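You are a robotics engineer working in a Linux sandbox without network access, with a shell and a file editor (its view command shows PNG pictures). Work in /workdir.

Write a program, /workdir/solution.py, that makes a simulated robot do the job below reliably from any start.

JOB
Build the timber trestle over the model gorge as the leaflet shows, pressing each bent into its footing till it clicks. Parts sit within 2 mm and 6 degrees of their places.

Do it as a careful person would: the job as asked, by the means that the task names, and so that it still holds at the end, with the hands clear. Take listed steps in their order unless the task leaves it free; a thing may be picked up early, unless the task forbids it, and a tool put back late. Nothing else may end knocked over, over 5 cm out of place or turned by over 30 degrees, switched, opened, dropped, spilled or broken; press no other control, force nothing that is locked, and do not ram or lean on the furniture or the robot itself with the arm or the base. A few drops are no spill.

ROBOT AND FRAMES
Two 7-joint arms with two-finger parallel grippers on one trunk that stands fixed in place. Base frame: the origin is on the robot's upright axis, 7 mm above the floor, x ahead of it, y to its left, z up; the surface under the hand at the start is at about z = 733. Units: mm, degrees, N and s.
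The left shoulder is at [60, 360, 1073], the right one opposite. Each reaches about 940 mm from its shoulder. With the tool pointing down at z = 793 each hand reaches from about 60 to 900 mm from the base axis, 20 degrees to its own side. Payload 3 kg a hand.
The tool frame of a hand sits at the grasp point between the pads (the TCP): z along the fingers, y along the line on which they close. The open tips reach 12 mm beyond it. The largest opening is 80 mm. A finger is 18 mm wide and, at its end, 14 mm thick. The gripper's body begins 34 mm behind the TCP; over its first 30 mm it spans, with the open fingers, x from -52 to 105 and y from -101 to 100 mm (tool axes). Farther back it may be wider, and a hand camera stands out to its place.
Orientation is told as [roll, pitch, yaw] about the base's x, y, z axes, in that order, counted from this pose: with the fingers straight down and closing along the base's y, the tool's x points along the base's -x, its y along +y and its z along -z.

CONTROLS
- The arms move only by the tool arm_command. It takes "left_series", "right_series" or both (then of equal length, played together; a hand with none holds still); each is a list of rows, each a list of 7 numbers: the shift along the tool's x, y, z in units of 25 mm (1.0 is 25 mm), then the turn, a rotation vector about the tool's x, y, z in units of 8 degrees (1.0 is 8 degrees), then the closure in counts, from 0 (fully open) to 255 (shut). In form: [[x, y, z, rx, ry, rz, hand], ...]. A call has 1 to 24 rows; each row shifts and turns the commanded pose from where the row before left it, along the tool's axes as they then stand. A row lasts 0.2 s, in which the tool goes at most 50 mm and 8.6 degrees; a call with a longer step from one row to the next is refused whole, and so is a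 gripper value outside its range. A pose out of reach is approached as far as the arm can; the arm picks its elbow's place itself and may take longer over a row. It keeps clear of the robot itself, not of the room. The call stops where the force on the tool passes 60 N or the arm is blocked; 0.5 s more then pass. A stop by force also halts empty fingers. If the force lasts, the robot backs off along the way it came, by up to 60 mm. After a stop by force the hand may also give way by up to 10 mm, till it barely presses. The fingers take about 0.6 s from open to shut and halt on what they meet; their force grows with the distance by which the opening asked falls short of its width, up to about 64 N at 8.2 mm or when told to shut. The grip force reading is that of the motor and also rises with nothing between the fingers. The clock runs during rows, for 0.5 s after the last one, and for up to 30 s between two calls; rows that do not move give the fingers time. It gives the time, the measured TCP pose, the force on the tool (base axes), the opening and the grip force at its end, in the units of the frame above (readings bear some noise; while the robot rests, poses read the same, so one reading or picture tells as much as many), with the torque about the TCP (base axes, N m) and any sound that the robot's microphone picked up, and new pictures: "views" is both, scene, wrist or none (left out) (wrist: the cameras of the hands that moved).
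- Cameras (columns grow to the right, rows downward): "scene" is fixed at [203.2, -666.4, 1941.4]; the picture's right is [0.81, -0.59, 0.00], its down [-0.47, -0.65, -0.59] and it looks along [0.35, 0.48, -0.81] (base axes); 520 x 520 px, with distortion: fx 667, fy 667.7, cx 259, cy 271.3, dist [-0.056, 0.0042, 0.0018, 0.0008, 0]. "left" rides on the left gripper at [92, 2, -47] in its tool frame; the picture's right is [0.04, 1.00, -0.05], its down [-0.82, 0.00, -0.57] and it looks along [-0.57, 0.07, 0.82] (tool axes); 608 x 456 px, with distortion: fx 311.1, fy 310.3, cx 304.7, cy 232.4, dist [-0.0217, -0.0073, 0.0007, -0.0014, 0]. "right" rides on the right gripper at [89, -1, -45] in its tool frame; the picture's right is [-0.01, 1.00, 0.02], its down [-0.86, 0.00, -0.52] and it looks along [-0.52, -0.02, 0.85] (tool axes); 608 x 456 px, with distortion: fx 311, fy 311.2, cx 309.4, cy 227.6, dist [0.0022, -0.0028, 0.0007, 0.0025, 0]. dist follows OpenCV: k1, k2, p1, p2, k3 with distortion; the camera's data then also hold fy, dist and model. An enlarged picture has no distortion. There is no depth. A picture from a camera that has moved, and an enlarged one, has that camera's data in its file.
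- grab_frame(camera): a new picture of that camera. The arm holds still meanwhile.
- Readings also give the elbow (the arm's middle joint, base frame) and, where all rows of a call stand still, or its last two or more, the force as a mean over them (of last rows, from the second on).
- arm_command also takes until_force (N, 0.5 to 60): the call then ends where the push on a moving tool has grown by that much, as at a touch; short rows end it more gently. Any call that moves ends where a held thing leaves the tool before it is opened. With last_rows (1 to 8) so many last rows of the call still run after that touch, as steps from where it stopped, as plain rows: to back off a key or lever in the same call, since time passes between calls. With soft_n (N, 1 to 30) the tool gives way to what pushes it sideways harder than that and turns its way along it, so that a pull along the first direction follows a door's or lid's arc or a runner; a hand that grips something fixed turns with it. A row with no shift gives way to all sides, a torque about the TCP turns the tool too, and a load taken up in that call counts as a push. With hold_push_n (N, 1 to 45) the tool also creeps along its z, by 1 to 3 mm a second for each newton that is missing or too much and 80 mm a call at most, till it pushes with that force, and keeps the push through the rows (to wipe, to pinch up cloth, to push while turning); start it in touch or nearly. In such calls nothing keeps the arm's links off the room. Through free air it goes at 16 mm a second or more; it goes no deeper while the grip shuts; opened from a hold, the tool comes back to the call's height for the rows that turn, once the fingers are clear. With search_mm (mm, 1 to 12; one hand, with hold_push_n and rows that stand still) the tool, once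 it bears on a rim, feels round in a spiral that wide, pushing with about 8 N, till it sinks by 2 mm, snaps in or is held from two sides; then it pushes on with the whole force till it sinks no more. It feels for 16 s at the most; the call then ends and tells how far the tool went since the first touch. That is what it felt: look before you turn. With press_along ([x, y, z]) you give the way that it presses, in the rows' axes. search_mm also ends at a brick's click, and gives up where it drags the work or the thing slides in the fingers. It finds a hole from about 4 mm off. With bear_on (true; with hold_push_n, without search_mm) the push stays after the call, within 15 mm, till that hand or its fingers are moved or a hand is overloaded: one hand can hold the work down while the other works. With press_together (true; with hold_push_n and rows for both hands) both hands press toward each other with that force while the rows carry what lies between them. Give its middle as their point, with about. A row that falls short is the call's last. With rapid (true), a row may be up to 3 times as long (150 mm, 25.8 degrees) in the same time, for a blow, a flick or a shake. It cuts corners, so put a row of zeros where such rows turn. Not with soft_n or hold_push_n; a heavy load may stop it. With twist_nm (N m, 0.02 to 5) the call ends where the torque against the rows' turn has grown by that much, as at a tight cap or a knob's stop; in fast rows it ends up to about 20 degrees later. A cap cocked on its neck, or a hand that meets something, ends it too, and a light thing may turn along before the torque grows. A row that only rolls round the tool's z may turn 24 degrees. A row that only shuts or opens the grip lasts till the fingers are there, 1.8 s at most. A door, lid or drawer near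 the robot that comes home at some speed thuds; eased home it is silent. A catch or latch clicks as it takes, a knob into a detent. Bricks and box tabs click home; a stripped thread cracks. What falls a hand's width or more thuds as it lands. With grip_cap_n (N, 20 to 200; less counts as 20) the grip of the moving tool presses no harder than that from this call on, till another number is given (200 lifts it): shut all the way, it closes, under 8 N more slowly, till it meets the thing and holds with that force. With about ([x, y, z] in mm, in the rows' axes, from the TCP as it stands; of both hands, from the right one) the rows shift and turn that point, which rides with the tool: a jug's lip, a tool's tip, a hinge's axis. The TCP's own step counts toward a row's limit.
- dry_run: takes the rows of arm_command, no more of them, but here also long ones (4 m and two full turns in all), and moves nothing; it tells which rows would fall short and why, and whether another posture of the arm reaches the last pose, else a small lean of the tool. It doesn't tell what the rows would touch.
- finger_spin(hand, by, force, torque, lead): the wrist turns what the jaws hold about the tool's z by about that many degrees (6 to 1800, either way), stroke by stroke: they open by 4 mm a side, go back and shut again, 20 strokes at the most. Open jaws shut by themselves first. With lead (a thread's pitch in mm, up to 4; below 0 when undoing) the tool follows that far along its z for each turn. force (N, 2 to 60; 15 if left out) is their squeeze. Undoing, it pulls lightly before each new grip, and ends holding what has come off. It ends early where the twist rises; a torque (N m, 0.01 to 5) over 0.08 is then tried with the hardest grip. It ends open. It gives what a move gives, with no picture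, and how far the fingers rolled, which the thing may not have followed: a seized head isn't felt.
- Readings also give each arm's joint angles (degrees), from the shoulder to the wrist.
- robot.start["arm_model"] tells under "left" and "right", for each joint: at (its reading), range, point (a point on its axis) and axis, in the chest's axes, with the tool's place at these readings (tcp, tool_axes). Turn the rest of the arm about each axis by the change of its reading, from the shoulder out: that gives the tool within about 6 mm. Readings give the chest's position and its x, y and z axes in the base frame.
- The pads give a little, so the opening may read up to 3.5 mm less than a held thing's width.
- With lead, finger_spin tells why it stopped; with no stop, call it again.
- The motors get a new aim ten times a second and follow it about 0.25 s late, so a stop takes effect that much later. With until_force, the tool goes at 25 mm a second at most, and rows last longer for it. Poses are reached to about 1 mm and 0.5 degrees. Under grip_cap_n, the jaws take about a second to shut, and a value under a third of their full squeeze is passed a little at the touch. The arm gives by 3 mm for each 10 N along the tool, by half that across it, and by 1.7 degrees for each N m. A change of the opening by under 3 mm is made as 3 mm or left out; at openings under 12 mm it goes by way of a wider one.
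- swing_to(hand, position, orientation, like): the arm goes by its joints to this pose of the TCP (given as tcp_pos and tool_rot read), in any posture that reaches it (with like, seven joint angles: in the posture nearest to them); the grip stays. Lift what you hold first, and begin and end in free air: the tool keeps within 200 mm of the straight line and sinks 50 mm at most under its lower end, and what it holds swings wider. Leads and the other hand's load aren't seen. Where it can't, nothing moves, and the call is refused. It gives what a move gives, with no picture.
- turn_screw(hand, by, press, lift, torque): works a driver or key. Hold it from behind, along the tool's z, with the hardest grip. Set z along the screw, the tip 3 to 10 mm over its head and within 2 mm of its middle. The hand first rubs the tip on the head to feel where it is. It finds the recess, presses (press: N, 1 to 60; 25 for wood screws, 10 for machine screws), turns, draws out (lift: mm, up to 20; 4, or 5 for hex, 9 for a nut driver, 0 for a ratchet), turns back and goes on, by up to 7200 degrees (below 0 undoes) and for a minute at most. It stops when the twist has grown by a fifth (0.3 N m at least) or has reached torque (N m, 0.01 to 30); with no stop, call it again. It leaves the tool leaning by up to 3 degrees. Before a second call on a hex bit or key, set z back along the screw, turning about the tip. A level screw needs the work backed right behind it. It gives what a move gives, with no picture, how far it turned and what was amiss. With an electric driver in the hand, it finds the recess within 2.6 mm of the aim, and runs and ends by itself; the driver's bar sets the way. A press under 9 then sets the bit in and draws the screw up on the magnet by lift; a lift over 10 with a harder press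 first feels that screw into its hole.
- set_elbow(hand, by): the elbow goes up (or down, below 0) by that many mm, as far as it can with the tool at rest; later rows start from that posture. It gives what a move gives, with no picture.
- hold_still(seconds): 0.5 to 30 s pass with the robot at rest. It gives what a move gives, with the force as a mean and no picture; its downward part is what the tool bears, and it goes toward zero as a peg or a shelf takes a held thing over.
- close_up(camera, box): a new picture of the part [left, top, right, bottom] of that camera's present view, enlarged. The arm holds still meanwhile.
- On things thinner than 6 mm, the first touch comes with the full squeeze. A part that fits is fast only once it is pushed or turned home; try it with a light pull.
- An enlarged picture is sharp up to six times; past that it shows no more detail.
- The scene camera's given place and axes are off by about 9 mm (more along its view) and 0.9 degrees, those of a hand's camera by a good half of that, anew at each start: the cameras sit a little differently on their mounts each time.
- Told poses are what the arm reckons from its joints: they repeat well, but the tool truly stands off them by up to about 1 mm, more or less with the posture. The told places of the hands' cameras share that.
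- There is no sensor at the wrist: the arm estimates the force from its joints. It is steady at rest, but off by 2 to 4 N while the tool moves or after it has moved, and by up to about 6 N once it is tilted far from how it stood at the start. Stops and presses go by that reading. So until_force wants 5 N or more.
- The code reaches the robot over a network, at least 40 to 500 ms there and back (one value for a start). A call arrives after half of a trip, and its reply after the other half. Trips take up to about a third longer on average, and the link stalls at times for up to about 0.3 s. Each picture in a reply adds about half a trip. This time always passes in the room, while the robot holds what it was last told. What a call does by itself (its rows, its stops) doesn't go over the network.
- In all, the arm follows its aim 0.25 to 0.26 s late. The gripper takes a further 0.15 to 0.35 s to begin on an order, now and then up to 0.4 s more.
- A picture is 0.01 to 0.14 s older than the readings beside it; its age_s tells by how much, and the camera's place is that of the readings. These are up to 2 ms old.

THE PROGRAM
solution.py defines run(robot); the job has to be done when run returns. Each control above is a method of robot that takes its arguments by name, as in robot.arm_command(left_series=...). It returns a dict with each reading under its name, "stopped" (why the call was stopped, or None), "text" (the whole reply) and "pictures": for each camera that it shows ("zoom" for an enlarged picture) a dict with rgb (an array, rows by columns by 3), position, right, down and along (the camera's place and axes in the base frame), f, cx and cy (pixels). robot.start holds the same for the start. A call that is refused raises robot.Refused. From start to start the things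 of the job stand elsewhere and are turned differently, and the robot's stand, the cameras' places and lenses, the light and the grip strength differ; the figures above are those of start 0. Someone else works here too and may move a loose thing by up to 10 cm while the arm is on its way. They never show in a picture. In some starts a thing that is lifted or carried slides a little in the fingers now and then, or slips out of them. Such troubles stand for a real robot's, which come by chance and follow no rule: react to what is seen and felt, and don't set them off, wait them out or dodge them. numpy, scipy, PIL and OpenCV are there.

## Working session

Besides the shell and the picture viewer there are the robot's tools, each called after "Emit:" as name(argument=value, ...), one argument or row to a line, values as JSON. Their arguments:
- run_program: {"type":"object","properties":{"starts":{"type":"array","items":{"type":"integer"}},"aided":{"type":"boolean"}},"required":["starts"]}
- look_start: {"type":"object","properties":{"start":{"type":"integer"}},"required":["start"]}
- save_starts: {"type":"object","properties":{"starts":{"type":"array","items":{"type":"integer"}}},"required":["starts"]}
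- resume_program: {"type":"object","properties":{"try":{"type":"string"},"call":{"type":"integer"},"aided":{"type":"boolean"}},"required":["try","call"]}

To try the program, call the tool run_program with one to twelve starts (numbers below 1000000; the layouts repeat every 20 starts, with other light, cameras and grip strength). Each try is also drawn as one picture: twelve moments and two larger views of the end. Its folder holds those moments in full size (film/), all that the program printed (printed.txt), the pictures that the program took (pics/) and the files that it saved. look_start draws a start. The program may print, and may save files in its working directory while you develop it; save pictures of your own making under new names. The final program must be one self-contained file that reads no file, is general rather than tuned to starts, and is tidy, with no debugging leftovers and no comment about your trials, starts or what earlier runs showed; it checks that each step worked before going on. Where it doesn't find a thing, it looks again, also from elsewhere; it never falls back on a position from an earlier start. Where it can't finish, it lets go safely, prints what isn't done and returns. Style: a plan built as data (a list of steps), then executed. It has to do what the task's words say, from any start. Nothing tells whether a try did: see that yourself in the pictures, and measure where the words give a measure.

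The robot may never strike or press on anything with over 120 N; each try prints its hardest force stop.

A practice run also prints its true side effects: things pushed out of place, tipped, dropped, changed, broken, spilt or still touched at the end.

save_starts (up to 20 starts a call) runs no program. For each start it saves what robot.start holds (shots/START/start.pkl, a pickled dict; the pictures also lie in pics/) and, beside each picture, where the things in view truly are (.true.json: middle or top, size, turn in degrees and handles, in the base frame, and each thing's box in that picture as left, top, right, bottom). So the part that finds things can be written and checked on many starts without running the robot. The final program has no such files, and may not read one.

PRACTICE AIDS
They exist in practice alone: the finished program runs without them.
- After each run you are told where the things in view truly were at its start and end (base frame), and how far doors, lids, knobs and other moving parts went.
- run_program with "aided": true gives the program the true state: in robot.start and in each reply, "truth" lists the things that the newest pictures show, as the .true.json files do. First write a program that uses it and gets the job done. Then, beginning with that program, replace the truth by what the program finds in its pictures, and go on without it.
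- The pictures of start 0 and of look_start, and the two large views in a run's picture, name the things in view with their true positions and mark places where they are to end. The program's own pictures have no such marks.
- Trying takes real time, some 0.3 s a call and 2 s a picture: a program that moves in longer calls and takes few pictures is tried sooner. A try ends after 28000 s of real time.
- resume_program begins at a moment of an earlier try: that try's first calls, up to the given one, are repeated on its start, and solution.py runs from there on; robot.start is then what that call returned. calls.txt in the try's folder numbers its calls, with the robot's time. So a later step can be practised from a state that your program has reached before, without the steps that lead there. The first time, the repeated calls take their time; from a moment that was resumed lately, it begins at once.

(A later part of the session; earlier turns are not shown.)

```bash
cd /workdir && cat src/30_vision.py src/40_arm.py
```

```text
# ---------------------------------------------------------------- pictures

# Middle and half width of each colour's tones, counted from the grey of the footings.
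COLOURS = {
    "grass": ((-0.4, -0.06, 0.34), (0.8, 0.1, 0.18)),
    "stone": ((0.0, -0.01, 0.0), (0.6, 0.04, 0.07)),
    "dark timber": ((-0.95, 0.18, 0.22), (0.6, 0.07, 0.15)),
    "light timber": ((-0.25, 0.25, 0.34), (0.36, 0.1, 0.16)),
    "sleepers": ((-0.75, 0.07, 0.04), (0.36, 0.06, 0.1)),
    "red": ((-0.4, 0.85, 0.4), (0.8, 0.45, 0.5)),
}


def camera_pose(picture):
    axes = np.array([picture["right"], picture["down"], picture["along"]], float).T
    return pose(picture["position"], Rotation.from_matrix(axes).as_matrix())


class View:
    """An undistorted picture. `told` is the camera's pose as reported, `at` the corrected one."""

    def __init__(self, picture, correction=np.eye(4), grey=None):
        self.rgb = np.ascontiguousarray(picture["rgb"], np.uint8)
        self.f = float(picture["f"])
        self.centre = np.array([picture["cx"], picture["cy"]], float) - 0.5
        if picture.get("dist") is not None:
            lens = np.array([[self.f, 0, self.centre[0]], [0, picture.get("fy", self.f), self.centre[1]], [0, 0, 1]])
            ideal = lens.copy()
            ideal[1, 1] = self.f
            self.rgb = cv2.undistort(self.rgb, lens, np.array(picture["dist"], float), None, ideal)
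        self.size = np.array(self.rgb.shape[1::-1])
        self.told = camera_pose(picture)
        self.at = self.told @ correction
        self.covers = []
        self._tones, self._edges, self._likeness = {}, {}, {}
        self.grey = np.median(self.tones(1.2), (0, 1)) if grey is None else grey

    def tones(self, blur):
        """Logarithmic brightness and two colour differences: steps in them do not depend on the light."""
        if blur not in self._tones:
            r, g, b = cv2.split(np.log(cv2.GaussianBlur(self.rgb.astype(np.float32), (0, 0), 0.6) + 14))
            self._tones[blur] = cv2.GaussianBlur(cv2.merge([(r + g + b) / 3, r - g, (r + g) / 2 - b]), (0, 0), blur)
        return self._tones[blur]

    def likeness(self, middle, width):
        """How well each pixel matches a colour, from 0 to 1."""
        if middle not in self._likeness:
            off = (self.tones(0.7) - np.float32(self.grey + middle)) / np.float32(width)
            self._likeness[middle] = 1 / (1 + np.square(off * off).sum(2) ** 2)
        return self._likeness[middle]

    def edge_maps(self, slack):
        """For eight directions: how clearly an edge with that normal passes within `slack` pixels."""
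        slack = max(1, round(slack))
        if slack not in self._edges:
            blur = 0.7 if slack < 4 else 1.2 if slack < 8 else 2.0
            dx, dy = (cv2.Sobel(self.tones(blur), -1, *d, scale=0.3 * np.hypot(blur, 0.9)) for d in ((1, 0), (0, 1)))
            xx, yy, xy = (cv2.GaussianBlur(p.sum(2), (0, 0), blur) for p in (dx * dx, dy * dy, dx * dy))
            maps = []
            for angle in np.arange(8) * np.pi / 4:
                share = np.maximum((xx - yy) * np.float32(np.cos(angle)) + 2 * xy * np.float32(np.sin(angle)), 0)
                found = cv2.dilate((share / (xx + yy + 0.05 ** 2)) ** 2, disc(slack))
                maps.append(cv2.GaussianBlur(found, (0, 0), 0.6 * slack))
            self._edges[slack] = np.array(maps) - 0.5 * np.mean(maps, 0)
        return self._edges[slack]

    def flat(self, points):
        """Pixels of points given in the camera's axes."""
        return points[..., :2] / np.maximum(points[..., 2:], 1.0) * self.f + self.centre

    def pixels(self, points):
        return self.flat(apply(inverse(self.at), points))

    def shows(self, pixels, border=2):
        return np.all((pixels >= border) & (pixels <= self.size - 1 - border), -1)

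    def sees(self, points, covers=(), border=4):
        """Which of the points are in the picture and behind none of the covers (shape, pose, margin)."""
        local = apply(inverse(self.at), points)
        seen = self.shows(self.flat(local), border) & (local[:, 2] > 20)
        for shape, at, grow in [*covers, *self.covers]:
            if seen.any():
                seen[seen] = ~shape.hides(apply(inverse(at), self.at[:3, 3]), apply(inverse(at), points[seen]), grow)
        return seen

    def read(self, image, points):
        """The values of an image of this view's size at the pixels of points."""
        column, row = np.moveaxis(self.pixels(points).round().clip(0, self.size - 1).astype(int), -1, 0)
        return image[row, column]

    def rays(self, pixels):
        slopes = (np.asarray(pixels, float) - self.centre) / self.f
        return np.concatenate([slopes, np.ones_like(slopes[..., :1])], -1) @ self.at[:3, :3].T

    def on_level(self, pixels, z):
        rays = self.rays(pixels)
        return self.at[:3, 3] + rays * (z - self.at[2, 3]) / np.minimum(rays[..., 2:], -1e-3)


def disc(radius):
    return cv2.getStructuringElement(cv2.MORPH_ELLIPSE, (2 * radius + 1, 2 * radius + 1))


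def sample(image, pixels):
    grid = np.ascontiguousarray(pixels, np.float32).reshape(pixels.shape[0], -1, 2)
    found = cv2.remap(image, grid, None, cv2.INTER_LINEAR, borderMode=cv2.BORDER_REPLICATE)
    return found.reshape(pixels.shape[:-1] + image.shape[2:])


# ---------------------------------------------------------------- fitting shapes to edges

def visible_edges(view, shape, seen_as, covers, among=slice(None)):
    """Indices, pixels and picture normals of the edge points of a shape whose pose in the camera is seen_as."""
    index = shape.edges_seen(np.linalg.inv(seen_as)[:3, 3], among)
    points = apply(seen_as, shape.points[index])
    keep = view.sees(apply(view.at, points), covers)
    index, points = index[keep], points[keep]
    pixels = view.flat(points)
    along = view.flat(points + shape.along[index] @ seen_as[:3, :3].T) - pixels
    keep = np.linalg.norm(along, axis=1) * points[:, 2] / view.f > 0.3
    return index[keep], pixels[keep], unit(along[keep, ::-1] * (1, -1))


def edge_offsets(view, pixels, normals, reach):
    """Offsets along the normals of the three best steps in tone within reach, and their strengths."""
    blur = 0.7 if reach < 7 else 1.2 if reach < 16 else 2.0
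    pitch = 0.7 * blur
    steps = np.arange(-int(reach / pitch) - 2, int(reach / pitch) + 3) * pitch
    line = pixels[:, None] + steps[:, None] * normals[:, None]
    side = (normals[:, ::-1] * (1, -1))[:, None] * 1.5 * blur
    tones = [sample(view.tones(blur), line + k * side) for k in (-2, -1, 0, 1, 2)]
    mean = sum(tones) / 5
    across = np.linalg.norm(mean[:, 2:] - mean[:, :-2], axis=2) / (2 * pitch) * np.hypot(blur, 0.9) * 2.5
    skew = np.linalg.norm(tones[3] - tones[1], axis=2)[:, 2:-2] / (3 * blur) * np.hypot(blur, 0.9) * 2.5
    before, here, after = across[:, :-2], across[:, 1:-1], across[:, 2:]
    strength = np.where((here > before) & (here >= after) & (skew < 0.5 * here + 0.02), here, 0)
    offset = steps[2:-2] + pitch * np.clip(0.5 * (before - after) / np.minimum(before - 2 * here + after, -1e-9), -1, 1)
    best = np.argsort(-strength, 1)[:, :3]
    return np.take_along_axis(offset, best, 1), np.take_along_axis(strength, best, 1)


def lone_edges(pixels, normals, apart=3.0):
    """False for edge points that have a parallel edge so close by that the two blur into one."""
    delta = pixels[None] - pixels[:, None]
    across = np.abs((delta * normals[:, None]).sum(2))
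    near = (delta ** 2).sum(2) < 64
    return ~(near & (across > 0.6) & (across < apart) & (np.abs(normals @ normals.T) > 0.95)).any(1)


@dataclass
class Fit:
    values: np.ndarray
    spread: np.ndarray
    scores: list
    counts: list

    @property
    def score(self):
        """Share of the expected edge points at which the pictures show an edge."""
        return float(np.dot(self.scores, self.counts) / max(sum(self.counts), 25))

    @property
    def evidence(self):
        """Of two fits to the same pictures, the one that explains more edges has more of this."""
        return (self.score - 0.3) * sum(self.counts)


def fit_edges(sights, poses_of, leeway, reaches, start=0.0, most=350):
    """Find the values for which the shapes' edges lie on the pictures' edges.

    sights: (view, shape, covers); poses_of(values): the shape's pose in the camera for each sight;
    leeway: how far each value may plausibly be from zero; reaches: search widths in mm, round by round.
    """
    leeway = np.asarray(leeway, float)
    values = start * leeway
    for reach in reaches:
        found, counts = [], []
        for (view, shape, covers), seen_as in zip(sights, poses_of(values)):
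            index, pixels, normals = visible_edges(view, shape, seen_as, covers)
            counts.append(len(index))
            keep = np.arange(len(index))[::len(index) // most + 1]
            per_mm = view.f / max(apply(seen_as, shape.points[index].mean(0) if len(index) else shape.middle)[2], 20)
            width = max(reach * per_mm, 2.0)
            if width < 7:
                keep = keep[lone_edges(pixels[keep], normals[keep])]
            index, pixels, normals = index[keep], pixels[keep], normals[keep]
            offset, strength = edge_offsets(view, pixels, normals, width) if len(index) else np.zeros((2, 0, 3))
            trust = strength ** 2 / (strength ** 2 + 0.07 ** 2) * np.sqrt(strength / (strength[:, :1] + 1e-9))
            found.append((view, shape.points[index], normals, (pixels * normals).sum(1)[:, None] + offset, trust,
                          np.full(len(index), width), np.full(len(index), max(0.8, 0.16 * per_mm))))
        goal, trust, width, close = (np.concatenate([f[k] for f in found]) for k in (3, 4, 5, 6))

        def lines(trial):
            return np.concatenate([(f[0].flat(apply(T, f[1])) * f[2]).sum(1) for f, T in zip(found, poses_of(trial))])

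        here = lines(values)
        slopes = np.array([(lines(values + 1e-3 * row) - here) * 1e3 for row in np.diag(leeway)]).T
        change, rows = np.zeros(len(leeway)), np.arange(len(here))
        for share in (0.7, 0.5, 0.35, 0.25, 0.2, 0.2):
            errors = goal - (here + slopes @ change)[:, None]
            weights = trust / (1 + (errors / (share * width[:, None] + 0.2)) ** 2) ** 2
            pick = weights.argmax(1)
            weight = weights[rows, pick] / (0.25 * width + 0.8) ** 2
            normal = slopes.T @ (slopes * weight[:, None]) + np.eye(len(leeway))
            change = np.linalg.solve(normal, slopes.T @ (weight * (goal[rows, pick] - here)) - values / leeway)
        values = values + change * leeway
    hits = (np.minimum(trust * 2.5, 1) * (np.abs(goal - lines(values)[:, None]) < close[:, None])).max(1)
    scores = [h.mean() if len(h) else 0.0 for h in np.split(hits, np.cumsum([len(f[1]) for f in found])[:-1])]
    return Fit(values, np.sqrt(np.diag(np.linalg.inv(normal))) * leeway, scores, counts)


def fit_pose(shape, views, guess, leeway, reaches, covers=(), tries=1):
    """The pose near the guess that fits the pictures; leeway is three shifts and three turns about the middle."""
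    pivot, back = guess @ pose(shape.middle), pose(-shape.middle)
    starts = np.random.default_rng(0).normal(size=(tries, 6)) * (np.arange(tries) > 0)[:, None]
    best = None
    for start in starts:
        fit = fit_edges([(view, shape, covers) for view in views],
                        lambda values: [inverse(view.at) @ nudged(pivot, values) @ back for view in views],
                        np.maximum(leeway, 1e-3), reaches, 0.8 * start)
        best = fit if best is None or fit.score > best.score else best
        if best.score > 0.8:
            break
    return nudged(pivot, best.values) @ back, best


# ---------------------------------------------------------------- searching for shapes

def grid(middle, half, pitch):
    axes = [m + pitch * np.arange(-int(h / pitch), int(h / pitch) + 1) for m, h in zip(middle, half)]
    return np.stack(np.meshgrid(*axes), -1).reshape(-1, len(axes))


class Search:
    """Looks for a shape whose core points have a colour, by rating many poses at once against the pictures."""

    def __init__(self, shape, core, colour, views, covers=()):
        self.shape, self.core, self.views, self.covers = shape, core, views, covers
        self.colours = [cv2.dilate(view.likeness(*COLOURS[colour]), disc(1)) for view in views]
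        shares = np.cumsum(shape.lengths ** -0.5)
        self.some = np.searchsorted(shares, np.linspace(0, shares[-1], 130))

    @staticmethod
    def project(view, poses, points):
        """Camera matrices of the poses, and for each pose the columns, rows and flat indices of the points."""
        lens = np.array([[view.f, 0, view.centre[0]], [0, view.f, view.centre[1]], [0, 0, 1]])
        matrices = np.moveaxis(lens @ inverse(view.at)[:3] @ poses, 1, 0).astype(np.float32, order="C")
        x, y, z = matrices @ np.c_[points, np.ones(len(points))].T.astype(np.float32)
        width, height = view.size.tolist()
        column, row = (np.clip(p / z.clip(1) + 0.5, 0, n - 1) for p, n in ((x, width), (y, height)))
        return matrices, column, row, row.astype(np.int32) * width + column.astype(np.int32)

    def tint(self, k, poses):
        return self.colours[k].take(self.project(self.views[k], poses, self.core)[3]).mean(1)

    def outline(self, k, poses, slack):
        view, shape, some = self.views[k], self.shape, self.some
        matrices, column, row, index = self.project(view, poses, shape.points[some])
        dx, dy, dz = matrices[..., :3] @ shape.along[some].T.astype(np.float32)
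        layer = (np.arctan2(column * dz - dx, dy - row * dz) * (8 / np.pi) + 8.5).astype(np.int32) & 7
        eyes = np.einsum("nji,nj->ni", poses[:, :3, :3], view.at[:3, 3] - poses[:, :3, 3])
        one, two = (eyes @ side.T > (side * shape.points[some]).sum(1) for side in shape.sides[:, some])
        seen = (one ^ two) | (one & ~shape.smooth[some])
        edges = view.edge_maps(slack * view.f / np.median(matrices[2, :, 3]).clip(50))
        return (edges.take(index + layer * edges[0].size) * seen).sum(1) / (seen.sum(1) + 2)

    def rate(self, poses, weights, slack=None):
        scores = np.zeros(len(poses))
        for k, weight in enumerate(weights.T):
            shown = np.flatnonzero(weight)
            for some in np.array_split(shown, len(shown) // 2000 + 1) if len(shown) else ():
                tint = self.tint(k, poses[some])
                scores[some] += weight[some] * (0.4 * tint + self.outline(k, poses[some], slack) if slack else tint)
        return scores

    def distinct(self, poses, scores, apart, count):
        """Indices of the best poses that differ from all better ones."""
        corners = poses[:, :3] @ np.r_[np.c_[self.shape.low, self.shape.high, self.shape.corners[1]], [[1, 1, 1]]]
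        left, best = np.argsort(-scores), []
        while len(left) and len(best) < count:
            best.append(left[0])
            left = left[np.abs(corners[left] - corners[left[0]]).max((1, 2)) > apart]
        return best

    def find(self, turns, places, slack, leeway, count=3):
        """The likeliest poses, best first. They start as shift(place) @ turn and may stray by about the leeway."""
        centres = places + apply(turns[0], self.shape.middle)
        seen = np.array([view.sees(centres, self.covers) for view in self.views]).T
        shares = seen / (seen.sum(1, keepdims=True) + 0.15)
        shifts = np.zeros((len(places), 4, 4))
        shifts[:, :3, 3] = places
        tints = np.array([self.rate(shifts + turn, shares) for turn in turns])
        order = np.argsort(-tints, axis=None)[:min((tints > 0.4).sum(), 60000)]
        if not len(order):
            return []
        turn, place = np.divmod(order, len(places))
        poses, weights = np.array(turns)[turn] + shifts[place], shares[place]
        keep = self.distinct(poses, self.rate(poses, weights, slack), 2 * slack, 8 * count)
        poses, weights = poses[keep], weights[keep]
        random, brood = np.random.default_rng(0), 50
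        for share in (1, 0.8, 0.6, 0.45, 0.3):
            steps = random.normal(size=(len(poses) * brood, 6)) * leeway * share
            steps[::brood] = 0
            trials = np.repeat(poses @ pose(self.shape.middle), brood, 0)
            trials[:, :3, 3] += steps[:, :3]
            trials[:, :3, :3] = Rotation.from_rotvec(steps[:, 3:], degrees=True).as_matrix() @ trials[:, :3, :3]
            trials = trials @ pose(-self.shape.middle)
            scores = self.rate(trials, np.repeat(weights, brood, 0), slack * (1 if share > 0.7 else 0.45))
            pick = scores.reshape(-1, brood).argmax(1) + brood * np.arange(len(poses))
            poses, scores = trials[pick], scores[pick]
        return list(poses[self.distinct(poses, scores, 1.5 * slack, count)])


# ---------------------------------------------------------------- the arms

DOWN = pose(turn=np.diag([-1.0, 1.0, -1.0]))
PAD_MIDDLE = 3.0
FULL_OPENING = 80.0


def tool_pose(at, yaw=0.0, pitch=0.0, roll=0.0):
    return pose(at) @ turned(z=yaw) @ turned(y=pitch) @ turned(x=roll) @ DOWN


def tilt(tool):
    return lean(tool @ DOWN)


def finger_solids(opening):
    half = opening / 2
    finger = [block(18, 14.2, -5.5, 11.8, (0, half + 7.1)),
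              np.array([ring(21, 9, -22, (0, half + 21)), ring(18, 7, -5.5, (0, half + 11))]),
              block(21, 14.5, -34, -22, (0, half + 18.3))]
    return [solid * (1, side, 1) for solid in finger for side in (-1, 1)]


def body_solids(mount):
    """The gripper's body, the box on its back, the camera, and the wrist."""
    return [block(42, 204, -125, -34), block(62, 70, -110, -75), block(24, 40, -82, -43, (-41, 0)),
            apply(mount, block(30, 30, -35, 0)), drum(90, 90, -160, -110, 8), drum(60, 60, -290, -160, 8)]


class Arm:
    """One arm. `at` is its measured tool pose, `aim` the commanded one, from which the rows count."""

    def __init__(self, robot, name):
        self.robot, self.name = robot, name
        self.side = 1 if name == "left" else -1
        start = robot.start
        self.shoulder = np.add(start["chest position"], start["arm_model"][name]["point"][0])
        self.note(start)
        self.aim, self.closure = self.at, 0
        self.frame = View(start["pictures"][name])
        self.told_mount = inverse(self.at) @ self.frame.told
        self.correction, self.grey = np.eye(4), None

    @property
    def mount(self):
        return self.told_mount @ self.correction

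    def note(self, reply):
        roll, pitch, yaw = reply[f"{self.name}_tool_rot"]
        self.at = tool_pose(reply[f"{self.name}_tcp_pos"], yaw, pitch, roll)
        self.opening = reply[f"{self.name}_width"]
        self.force = np.array(reply[f"{self.name}_force"])
        self.stopped = reply["stopped"]
        self.heard = " ".join(line for line in reply["text"].splitlines() if line.startswith("heard"))

    # What it can reach

    def wrist(self, T):
        flange = T[:3, 3] - 207 * T[:3, 2]
        towards = self.shoulder - flange
        return flange + 88 * unit(towards - (towards @ T[:3, 2]) * T[:3, 2])

    def stretch(self, T):
        return np.linalg.norm(self.wrist(T) - self.shoulder)

    def reaches(self, T, most=708):
        x, y, _ = apply(inverse(T), self.wrist(T))
        last_joint = (self.side * np.degrees(np.arctan2(y, x)) + 225) % 360 - 225
        return 260 < self.stretch(T) < most and -197 < last_joint < 107

    def attitude(self, T):
        """The tool's tilt vector and its yaw, the latter on the branch that the last joint can turn to."""
        axis = np.cross((0, 0, -1), T[:3, 2])
        tipped = unit(axis) * tilt(T)
        x, y, _ = T[:3, 3] - self.shoulder
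        bearing = np.degrees(np.arctan2(y, x))
        yaw = heading(turned(*-tipped) @ T @ DOWN)
        return np.array([*tipped[:2], bearing + self.side * ((self.side * (yaw - bearing) + 225) % 360 - 225)])

    def line(self, A, B, step=45.0):
        """Poses after A up to B, each a row's length from the one before."""
        a, b = (np.r_[T[:3, 3], self.attitude(T)] for T in (A, B))
        count = int(max(np.linalg.norm((b - a)[:3]) / step, (np.linalg.norm((b - a)[3:5]) + abs(b[5] - a[5])) / 8)) + 1
        return [pose(v[:3]) @ turned(*v[3:5]) @ turned(z=v[5]) @ DOWN for v in np.linspace(a, b, count + 1)[1:]]

    def rows(self, poses):
        steps = [inverse(A) @ B for A, B in itertools.pairwise([self.aim, *poses])]
        return [[*(T[:3, 3] / 25).tolist(), *(spin_of(T) / 8).tolist(), self.closure] for T in steps]

    def can_follow(self, *targets):
        """Asks the robot whether the arm gets through these poses."""
        poses = [T for A, B in itertools.pairwise([self.aim, *targets]) for T in self.line(A, B)[::-1][::9][::-1]]
        try:
            return "fall short" not in self.robot.dry_run(**{f"{self.name}_series": self.rows(poses[:24])})["text"]
        except self.robot.Refused:
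            return False

    # Moving

    def follow(self, poses, **options):
        """Go through the poses, a row each. False if the call was stopped."""
        for first in range(0, len(poses), 24):
            some = poses[first:first + 24]
            self.note(self.robot.arm_command(**{f"{self.name}_series": self.rows(some)}, **options))
            distance, angle = gap(self.at, some[-1])
            self.aim = some[-1] if distance < 2.5 and angle < 1 and not self.stopped else self.at
            if self.stopped:
                return False
        return True

    def go(self, *targets, step=45.0, rest=0, **options):
        poses = [T for A, B in itertools.pairwise([self.aim, *targets]) for T in self.line(A, B, step)]
        return self.follow(poses + poses[-1:] * rest, **options)

    def settle(self, target):
        """Come to rest close to the target, making up for the joints' friction."""
        self.go(target, step=8, rest=2)
        for _ in range(4):
            error = np.r_[target[:3, 3] - self.at[:3, 3], spin_of(target[:3, :3] @ self.at[:3, :3].T)]
            if self.stopped or np.all(np.abs(error) < (0.25, 0.25, 1, 0.35, 0.35, 0.15)):
                break
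            self.go(nudged(self.aim, 0.8 * error), rest=2)

    def lower(self, distance, force, step=1.0):
        """Go straight down until the force has grown by that much. True if it did."""
        start = self.aim
        if self.go(shift(z=-distance) @ start, step=max(step, distance / 22), until_force=force):
            return False
        self.aim = shift(z=self.at[2, 3] - start[2, 3]) @ start
        return True

    def move_fingers(self, opening):
        self.set_opening(opening)
        self.follow([self.aim] * 3)

    def set_opening(self, opening):
        """Takes effect with the next move."""
        self.closure = round(255 * (1 - min(opening, FULL_OPENING) / FULL_OPENING))

    # Looking

    def view_poses(self, eye, target):
        """The tool poses in reach that put the camera at the eye, facing the target; the handiest first."""
        along = unit(target - eye)
        right = unit(np.cross((1, 0, 0), along))
        facing = pose(eye, np.c_[right, np.cross(along, right), along])
        poses = [facing @ turned(z=roll) @ turned(x=-6) @ inverse(self.mount) for roll in range(0, 360, 10)]
        yaw = self.attitude(self.aim)[2]
        return sorted((T for T in poses if self.reaches(T, 695) and tilt(T) < 45),
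                      key=lambda T: tilt(T) + 0.2 * abs(self.attitude(T)[2] - yaw))

    def shoot(self, points=None, margin=8.0):
        """A picture, enlarged as far as the points with a margin in mm still fit in."""
        size = self.frame.size.astype(float)
        middle, extent = size / 2, size
        if points is not None:
            local = apply(inverse(self.at @ self.mount), points)
            pixels = np.clip(self.frame.flat(local), 0, size)
            needed = np.ptp(pixels, axis=0) + 2 * margin * self.frame.f / max(local[:, 2].mean(), 50)
            extent = size * np.clip((needed / size).max(), 1 / 6, 1)
            middle = np.clip((pixels.min(0) + pixels.max(0)) / 2, extent / 2, size - extent / 2)
        box = np.r_[middle - extent / 2, middle + extent / 2].round().astype(int).tolist()
        view = View(self.robot.close_up(camera=self.name, box=box)["pictures"]["zoom"], self.correction, self.grey)
        self.at = view.told @ inverse(self.told_mount)
        view.covers.append((Shape(finger_solids(self.opening), drawn=0), self.at, 1.0))
        return view
```

```bash
cd /workdir && cat src/50_site.py src/60_grasp.py
```

```text
# ---------------------------------------------------------------- what is known of the work

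@dataclass(eq=False)
class Part:
    kind: Kind
    at: np.ndarray
    fit: Fit = None
    sure: bool = False
    built: bool = False
    doubt: float = 45.0

    @property
    def middle(self):
        return apply(self.at, self.kind.shape.middle)

    @property
    def corners(self):
        return apply(self.at, self.kind.hull.corners)

    def overlaps(self, other):
        return any(a.kind.hull.distance(apply(inverse(a.at) @ b.at, b.kind.skin)).min() < -1.5
                   or a.kind.hull.distance(apply(inverse(a.at), [b.middle]))[0] < 0
                   for a, b in ((self, other), (other, self)))


class Relief:
    """The height of whatever stands on each square millimetre in front of the robot."""
    CORNER, SIZE = np.array([150, -750]), np.array([1100, 1500])

    def __init__(self, heights):
        self.heights = np.full(self.SIZE, heights, np.float32)
        self._widened = {}

    def cells(self, points):
        return (points[:, :2] - self.CORNER).round().astype(int).clip(0, self.SIZE - 1)

    def add(self, shapes, at):
        self._widened = {}
        for solid in (apply(at, solid) for shape in shapes for solid in shape.solids):
            cells = self.cells(solid.reshape(-1, 3))
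            window = tuple(slice(a, b + 1) for a, b in zip(cells.min(0), cells.max(0)))
            planes = faces(solid)
            rise = np.where(np.abs(planes[:, 2]) < 1e-6, 1e-6, planes[:, 2])
            cuts = -((np.moveaxis(np.mgrid[window], 0, -1) + self.CORNER) @ planes[:, :2].T + planes[:, 3]) / rise
            top, bottom = cuts[..., rise > 0].min(2), cuts[..., rise < 0].max(2)
            self.heights[window] = np.maximum(self.heights[window], np.where(top > bottom, top, 0))

    def clearance(self, points, margin):
        """How far the lowest of the points is above everything within the margin around it."""
        if margin not in self._widened:
            self._widened[margin] = cv2.dilate(self.heights, disc(margin))
        return (points[:, 2] - self._widened[margin][tuple(self.cells(points).T)]).min()


class Site:
    """The gorge on its board, the leaflet, the parts, and the heights of whatever else stands about."""

    def __init__(self, at, scale):
        self.at, self.scale = at, scale
        self.kinds = make_kinds(scale)
        self.gorge = gorge_shape(scale)
        self.terrain = Shape([scale * solid for solid in terrain_solids()], drawn=0)
        self.board = Shape([scale * fixture_solids()[0]], drawn=0)
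        self.table = at[2, 3] - BOARD_THICKNESS * scale
        self.leaflet = None
        self.parts, self.mistaken = [], []
        self.ground, self.clutter = Relief(self.table), Relief(self.table - 50)
        self.ground.add([self.gorge, Shape([scale * solid for solid in fixture_solids()], drawn=0)], at)

    def point(self, x, y, z=0.0):
        return apply(self.at, self.scale * np.array([x, y, z], float))

    def off_board(self, spots):
        """How far (x, y) spots lie outside the board; negative on it."""
        local = apply(inverse(self.at), np.c_[spots, np.zeros(len(spots))])
        return np.maximum(self.board.low - local, local - self.board.high)[:, :2].max(1)

    def add_leaflet(self, at, scale):
        self.leaflet = Shape([apply(at, scale * slab([(-3, -5), (185, -5), (185, 249), (143.5, 249)], -200, 200))], drawn=0)
        self.ground.add([self.leaflet], np.eye(4))

    def covers(self, but=None):
        return [(self.terrain, self.at, -0.5), (self.leaflet, np.eye(4), 0.0),
                *[(part.kind.hull, part.at, -0.2) for part in self.parts if part is not but]]

    def relief(self, but=None):
        relief = Relief(self.ground.heights)
        for part in self.parts:
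            if part is not but:
                relief.add([part.kind.hull], part.at)
        return relief

    def loose(self, kind):
        return [part for part in self.parts if part.kind is kind and not part.built]

    def lacks(self, kind):
        return sum(part.kind is kind for part in self.parts) < kind.count

    def coloured(self, colour, views, points):
        """Which of the points show the colour in most of the pictures that have them in sight."""
        matches = np.array([view.shows(view.pixels(points)) & (view.read(cv2.dilate(
            cv2.blur(view.likeness(*COLOURS[colour]), (3, 3)), disc(round(view.f / 80))), points) > 0.55) for view in views])
        some = np.flatnonzero(matches.any(0))
        seen = np.array([view.sees(points[some], self.covers()) for view in views])
        return some[(seen & matches[:, some]).sum(0) > np.maximum(0.7 * seen.sum(0), min(1, len(views) - 1))]

    def fitted(self, kind, views, guesses, leeway):
        """Parts fitted to the pictures from the guesses, but for those that lie inside something else."""
        parts = []
        for guess in guesses:
            at, fit = fit_pose(kind.shape, views, guess, leeway, (2.5, 1.5, 1, 0.7), self.covers())
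            inside = min(shape.distance(apply(inverse(self.at) @ at, kind.skin)).min() for shape in (self.gorge, self.board))
            part = Part(kind, at, fit)
            if inside > -4 and fit.score > 0.4 and not any(map(part.overlaps, self.parts)):
                parts.append(part)
        return parts

    def resting(self, kind, views, middle, half, rests):
        """Parts of a kind that may be lying flat on the board or the table."""
        spots = grid(middle[:2], half, 4)
        outside = self.off_board(spots)
        places = np.concatenate([np.c_[spots, np.full(len(spots), z)][keep]
                                 for z, keep in ((self.at[2, 3] + kind.raised, outside < 4), (self.table, outside > 0))])
        search = Search(kind.sketch, kind.core, kind.colour, views, self.covers())
        turn = np.degrees(2 / kind.shape.radius)
        guesses = []
        for rest in rests:
            some = self.coloured(kind.colour, views, places + apply(rest, kind.core.mean(0)) * (0, 0, 1))
            sweep = 360 / len(kind.twins) if rest is kind.rests[0] else 360
            turns = [turned(z=yaw) @ rest for yaw in np.arange(0, sweep, 2 * turn)]
            guesses += search.find(turns, places[some], 2.5, (2, 2, kind.raised / 3, 0, 0, turn), 1 if kind.raised else 6)
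        return self.fitted(kind, views, guesses, (2, 2, 1 + kind.raised / 3, 0.2 * turn, 0.2 * turn, turn))

    def leaning(self, kind, views, middle, half):
        """Parts of a kind that may be lying any way round, on whatever they have come to rest."""
        points = grid((*middle[:2], self.table + 60), (*half, 58), 5)
        points = points[self.coloured(kind.colour, views, points)]
        points = points[self.board.distance(apply(inverse(self.at), points)) > 2]
        turn = np.degrees(2 / kind.shape.radius)
        turns = [pose(turn=R) @ pose(-kind.core.mean(0)) for R in Rotation.random(2500, random_state=0).as_matrix()]
        points = np.random.default_rng(0).permutation(points)[:400]
        search = Search(kind.sketch, kind.core, kind.colour, views, self.covers())
        return self.fitted(kind, views, search.find(turns, points, 3, (2, 2, 3, 6, 6, 6), 8), (2, 2, 3, turn, turn, turn))

    def candidates(self, kind, views, middle, half, thorough):
        usual = len(kind.rests) if kind.shape.radius < 26 else 1
        found = self.resting(kind, views, middle, half, kind.rests[:usual])
        if thorough and not any(part.fit.score > 0.7 for part in found):
            found += self.resting(kind, views, middle, half, kind.rests[usual:])
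        if thorough and not any(part.fit.score > 0.7 for part in found):
            found += self.leaning(kind, views, middle, half)
        return found

    def find_parts(self, views, middle, half, wanted=None):
        """Find the loose parts within a region anew. Those of the wanted kind may lie any way round."""
        self.parts = [part for part in self.parts if part.built or np.any(np.abs(part.corners - middle)[:, :2] > half)]
        known = len(self.parts)
        for colour in ("sleepers", "light timber", "dark timber", "red", "stone"):
            while found := [part for kind in self.kinds.values() if kind.colour == colour and self.lacks(kind)
                            for part in self.candidates(kind, views, middle, half, kind is wanted)]:
                for rank, part in enumerate(sorted(found, key=self.belief, reverse=True)):
                    if self.lacks(part.kind) and not any(map(part.overlaps, self.parts)):
                        if rank and part.fit.score < 0.62:
                            break
                        self.parts.append(part)
        return self.parts[known:]

    def belief(self, part):
        """The evidence for a part, less where a closer look has already shown that none is there."""
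        return part.fit.evidence / 4 ** sum(np.linalg.norm(part.middle - other.middle) < 15 for other in self.mistaken)

    def find_clutter(self, views):
        """Beside the board, a column is taken up as far as no picture shows the bare table through it."""
        spots = grid(self.at[:2, 3], (400, 650), 6)
        spots = np.c_[spots, np.full(len(spots), self.table)][self.off_board(spots) > 12]
        spots = spots[self.leaflet.distance(spots) > 8]
        levels = np.arange(6, 170, 12)
        blocked, free = np.zeros((2, len(levels), len(spots)), bool)
        for view in views:
            shown = spots[view.sees(spots, self.covers()[:2]) & (spots[:, 0] < self.at[0, 3] + 100)]
            tone = np.median(view.read(view.tones(0.7), shown), 0) - view.grey
            bare = cv2.erode(cv2.blur(view.likeness(tuple(tone), (0.7, 0.06, 0.08)), (3, 3)), disc(2)) > 0.5
            for k, level in enumerate(levels):
                points = spots + (0, 0, level)
                seen, through = view.sees(points, self.covers()[:2]), view.read(bare, points)
                free[k] |= seen & through
                blocked[k] |= seen & ~through
        heights = 12 * np.cumprod(~free, 0).sum(0) * blocked[0]
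        self.clutter.add([Shape([block(7, 7, 0, h, spot)], drawn=0) for spot, h in zip(spots, heights) if h > 36],
                         shift(z=self.table))


# ---------------------------------------------------------------- choosing grasps

# Where on the pads (tool x, z) a grip's point may lie, and the price of that.
PAD_SPOTS = (((0, 3), 0), ((0, 6), 1), ((0, 8.5), 3), ((-3.5, 6.5), 2.5), ((3.5, 6.5), 2.5), ((-7, 10), 8), ((7, 10), 8))
# Room between each open finger and the part, and its price.
GAPS = ((6.0, 0), (4.0, 1.5), (2.5, 5), (1.6, 14))
RELEASE_GAP = 2.5
# The price of coming within (sideways, vertical) mm of something.
FINGER_ROOM = (((0, 0.6), np.inf), ((1, 0.6), 25), ((2, 0.6), 6), ((4, 0.6), 2), ((0, 2), 2.5))
BODY_ROOM = (((3, 2), np.inf), ((7, 6), 20), ((14, 12), 5))
CLUTTER_ROOM = (((4, -40), 30), ((4, 0), 30), ((14, 10), 12))
DETOUR_PRICE = 35


@lru_cache(None)
def finger_points(opening):
    return skin(finger_solids(opening), 3)


@lru_cache(None)
def body_points(arm):
    return skin(body_solids(arm.mount), 9)


@lru_cache(None)
def hand_shape(arm, opening):
    return Shape(finger_solids(opening) + body_solids(arm.mount), drawn=0)


@dataclass
class Grasp:
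    """hold: the tool's pose in the part's frame; goal: where the part is to be put."""
    price: float
    arm: Arm
    part: Part
    hold: np.ndarray
    width: float
    opening: float
    goal: np.ndarray


def holds(part):
    """The ways to hold a part as it lies: (price, hold, width)."""
    up = part.at[2, :3]
    for grip in part.kind.grips:
        if abs(grip.axis @ up) > 0.8:
            continue
        for y in (grip.axis, -grip.axis):
            z = unit((up @ y) * y - up)
            frame = pose(grip.point, np.c_[np.cross(y, z), y, z])
            for angle, ((x, depth), price) in itertools.product(np.arange(-70, 71, 5), PAD_SPOTS):
                yield grip.cost + price, frame @ turned(y=angle) @ shift(-x, 0, -depth), grip.width


def effort(arm, tool):
    """The price of a tool pose by its posture alone."""
    if tilt(tool) > 72 or not arm.reaches(tool):
        return np.inf
    return (0.2 * tilt(tool) + 0.3 * max(0, tilt(tool) - 45) + 0.15 * max(0, arm.stretch(tool) - 670)
            + 0.025 * abs(arm.attitude(tool)[2] + 30 * arm.side))


def crowding(arm, tool, opening, relief, clutter):
    """The price of a tool pose by what the hand comes near to."""
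    fingers, body = apply(tool, finger_points(opening)), apply(tool, body_points(arm))
    return sum(price for heights, points, room in ((relief, fingers, FINGER_ROOM), (relief, body, BODY_ROOM),
                                                   (clutter, body, CLUTTER_ROOM))
               for (margin, lift), price in room if heights.clearance(points, margin) < lift)


def plan_grasps(site, arms, part, goals):
    """Grasps that take a part from where it lies to one of the goals (price, pose); the cheapest first."""
    relief = site.relief(but=part)
    options = []
    for (price, hold, width), arm in itertools.product(holds(part), arms):
        price += effort(arm, part.at @ hold)
        if price < np.inf:
            options += [(price + extra + effort(arm, goal @ hold), arm, hold, width, goal) for extra, goal in goals]
    grasps = []
    for price, arm, hold, width, goal in sorted(options, key=lambda option: option[0]):
        if price >= (sorted(grasp.price for grasp in grasps)[40] if len(grasps) > 40 else np.inf):
            break
        if hand_shape(arm, width).distance(apply(inverse(hold), part.kind.skin)).min() < -0.8:
            continue
        price += crowding(arm, goal @ hold, min(width + 2 * RELEASE_GAP, FULL_OPENING), relief, site.clutter)
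        if price < np.inf:
            extra, opening = min((extra + crowding(arm, part.at @ hold, width + 2 * room, relief, site.clutter),
                                  width + 2 * room) for room, extra in GAPS if width + 2 * room < FULL_OPENING)
            if extra < np.inf:
                grasps.append(Grasp(price + extra, arm, part, hold, width, opening, goal))
    return sorted(grasps, key=lambda grasp: grasp.price)


def resting_goals(site, part):
    """Poses (price, pose) on a free spot of the table, from which either hand can take the part anew."""
    relief = site.relief(but=part)
    patch = grid((0, 0, 0), (45, max(60, part.kind.shape.radius + 10), 0), 5)
    spots = sorted(grid((site.point(-215, 0)[0], 0, site.table), (40, 240, 0), 20),
                   key=lambda spot: abs(spot[1]) - spot[0])
    spot = next((spot for spot in spots if relief.clearance(spot + patch, 4) > -1
                 and site.clutter.clearance(spot + 2.5 * patch, 14) > -1), None)
    if spot is None:
        return []
    yaws = (0, 180) if part.kind.shape.radius > 100 else range(0, 360, 45)
    upright = part.kind.rests[0]
    halfway = [rest for rest in part.kind.rests if lean(rest) < lean(part.at) - 45 and rest is not upright]
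    return [(DETOUR_PRICE * (1 if rest is upright else 2), pose(spot) @ turned(z=yaw) @ rest)
            for rest in [upright, *halfway] for yaw in yaws]
```

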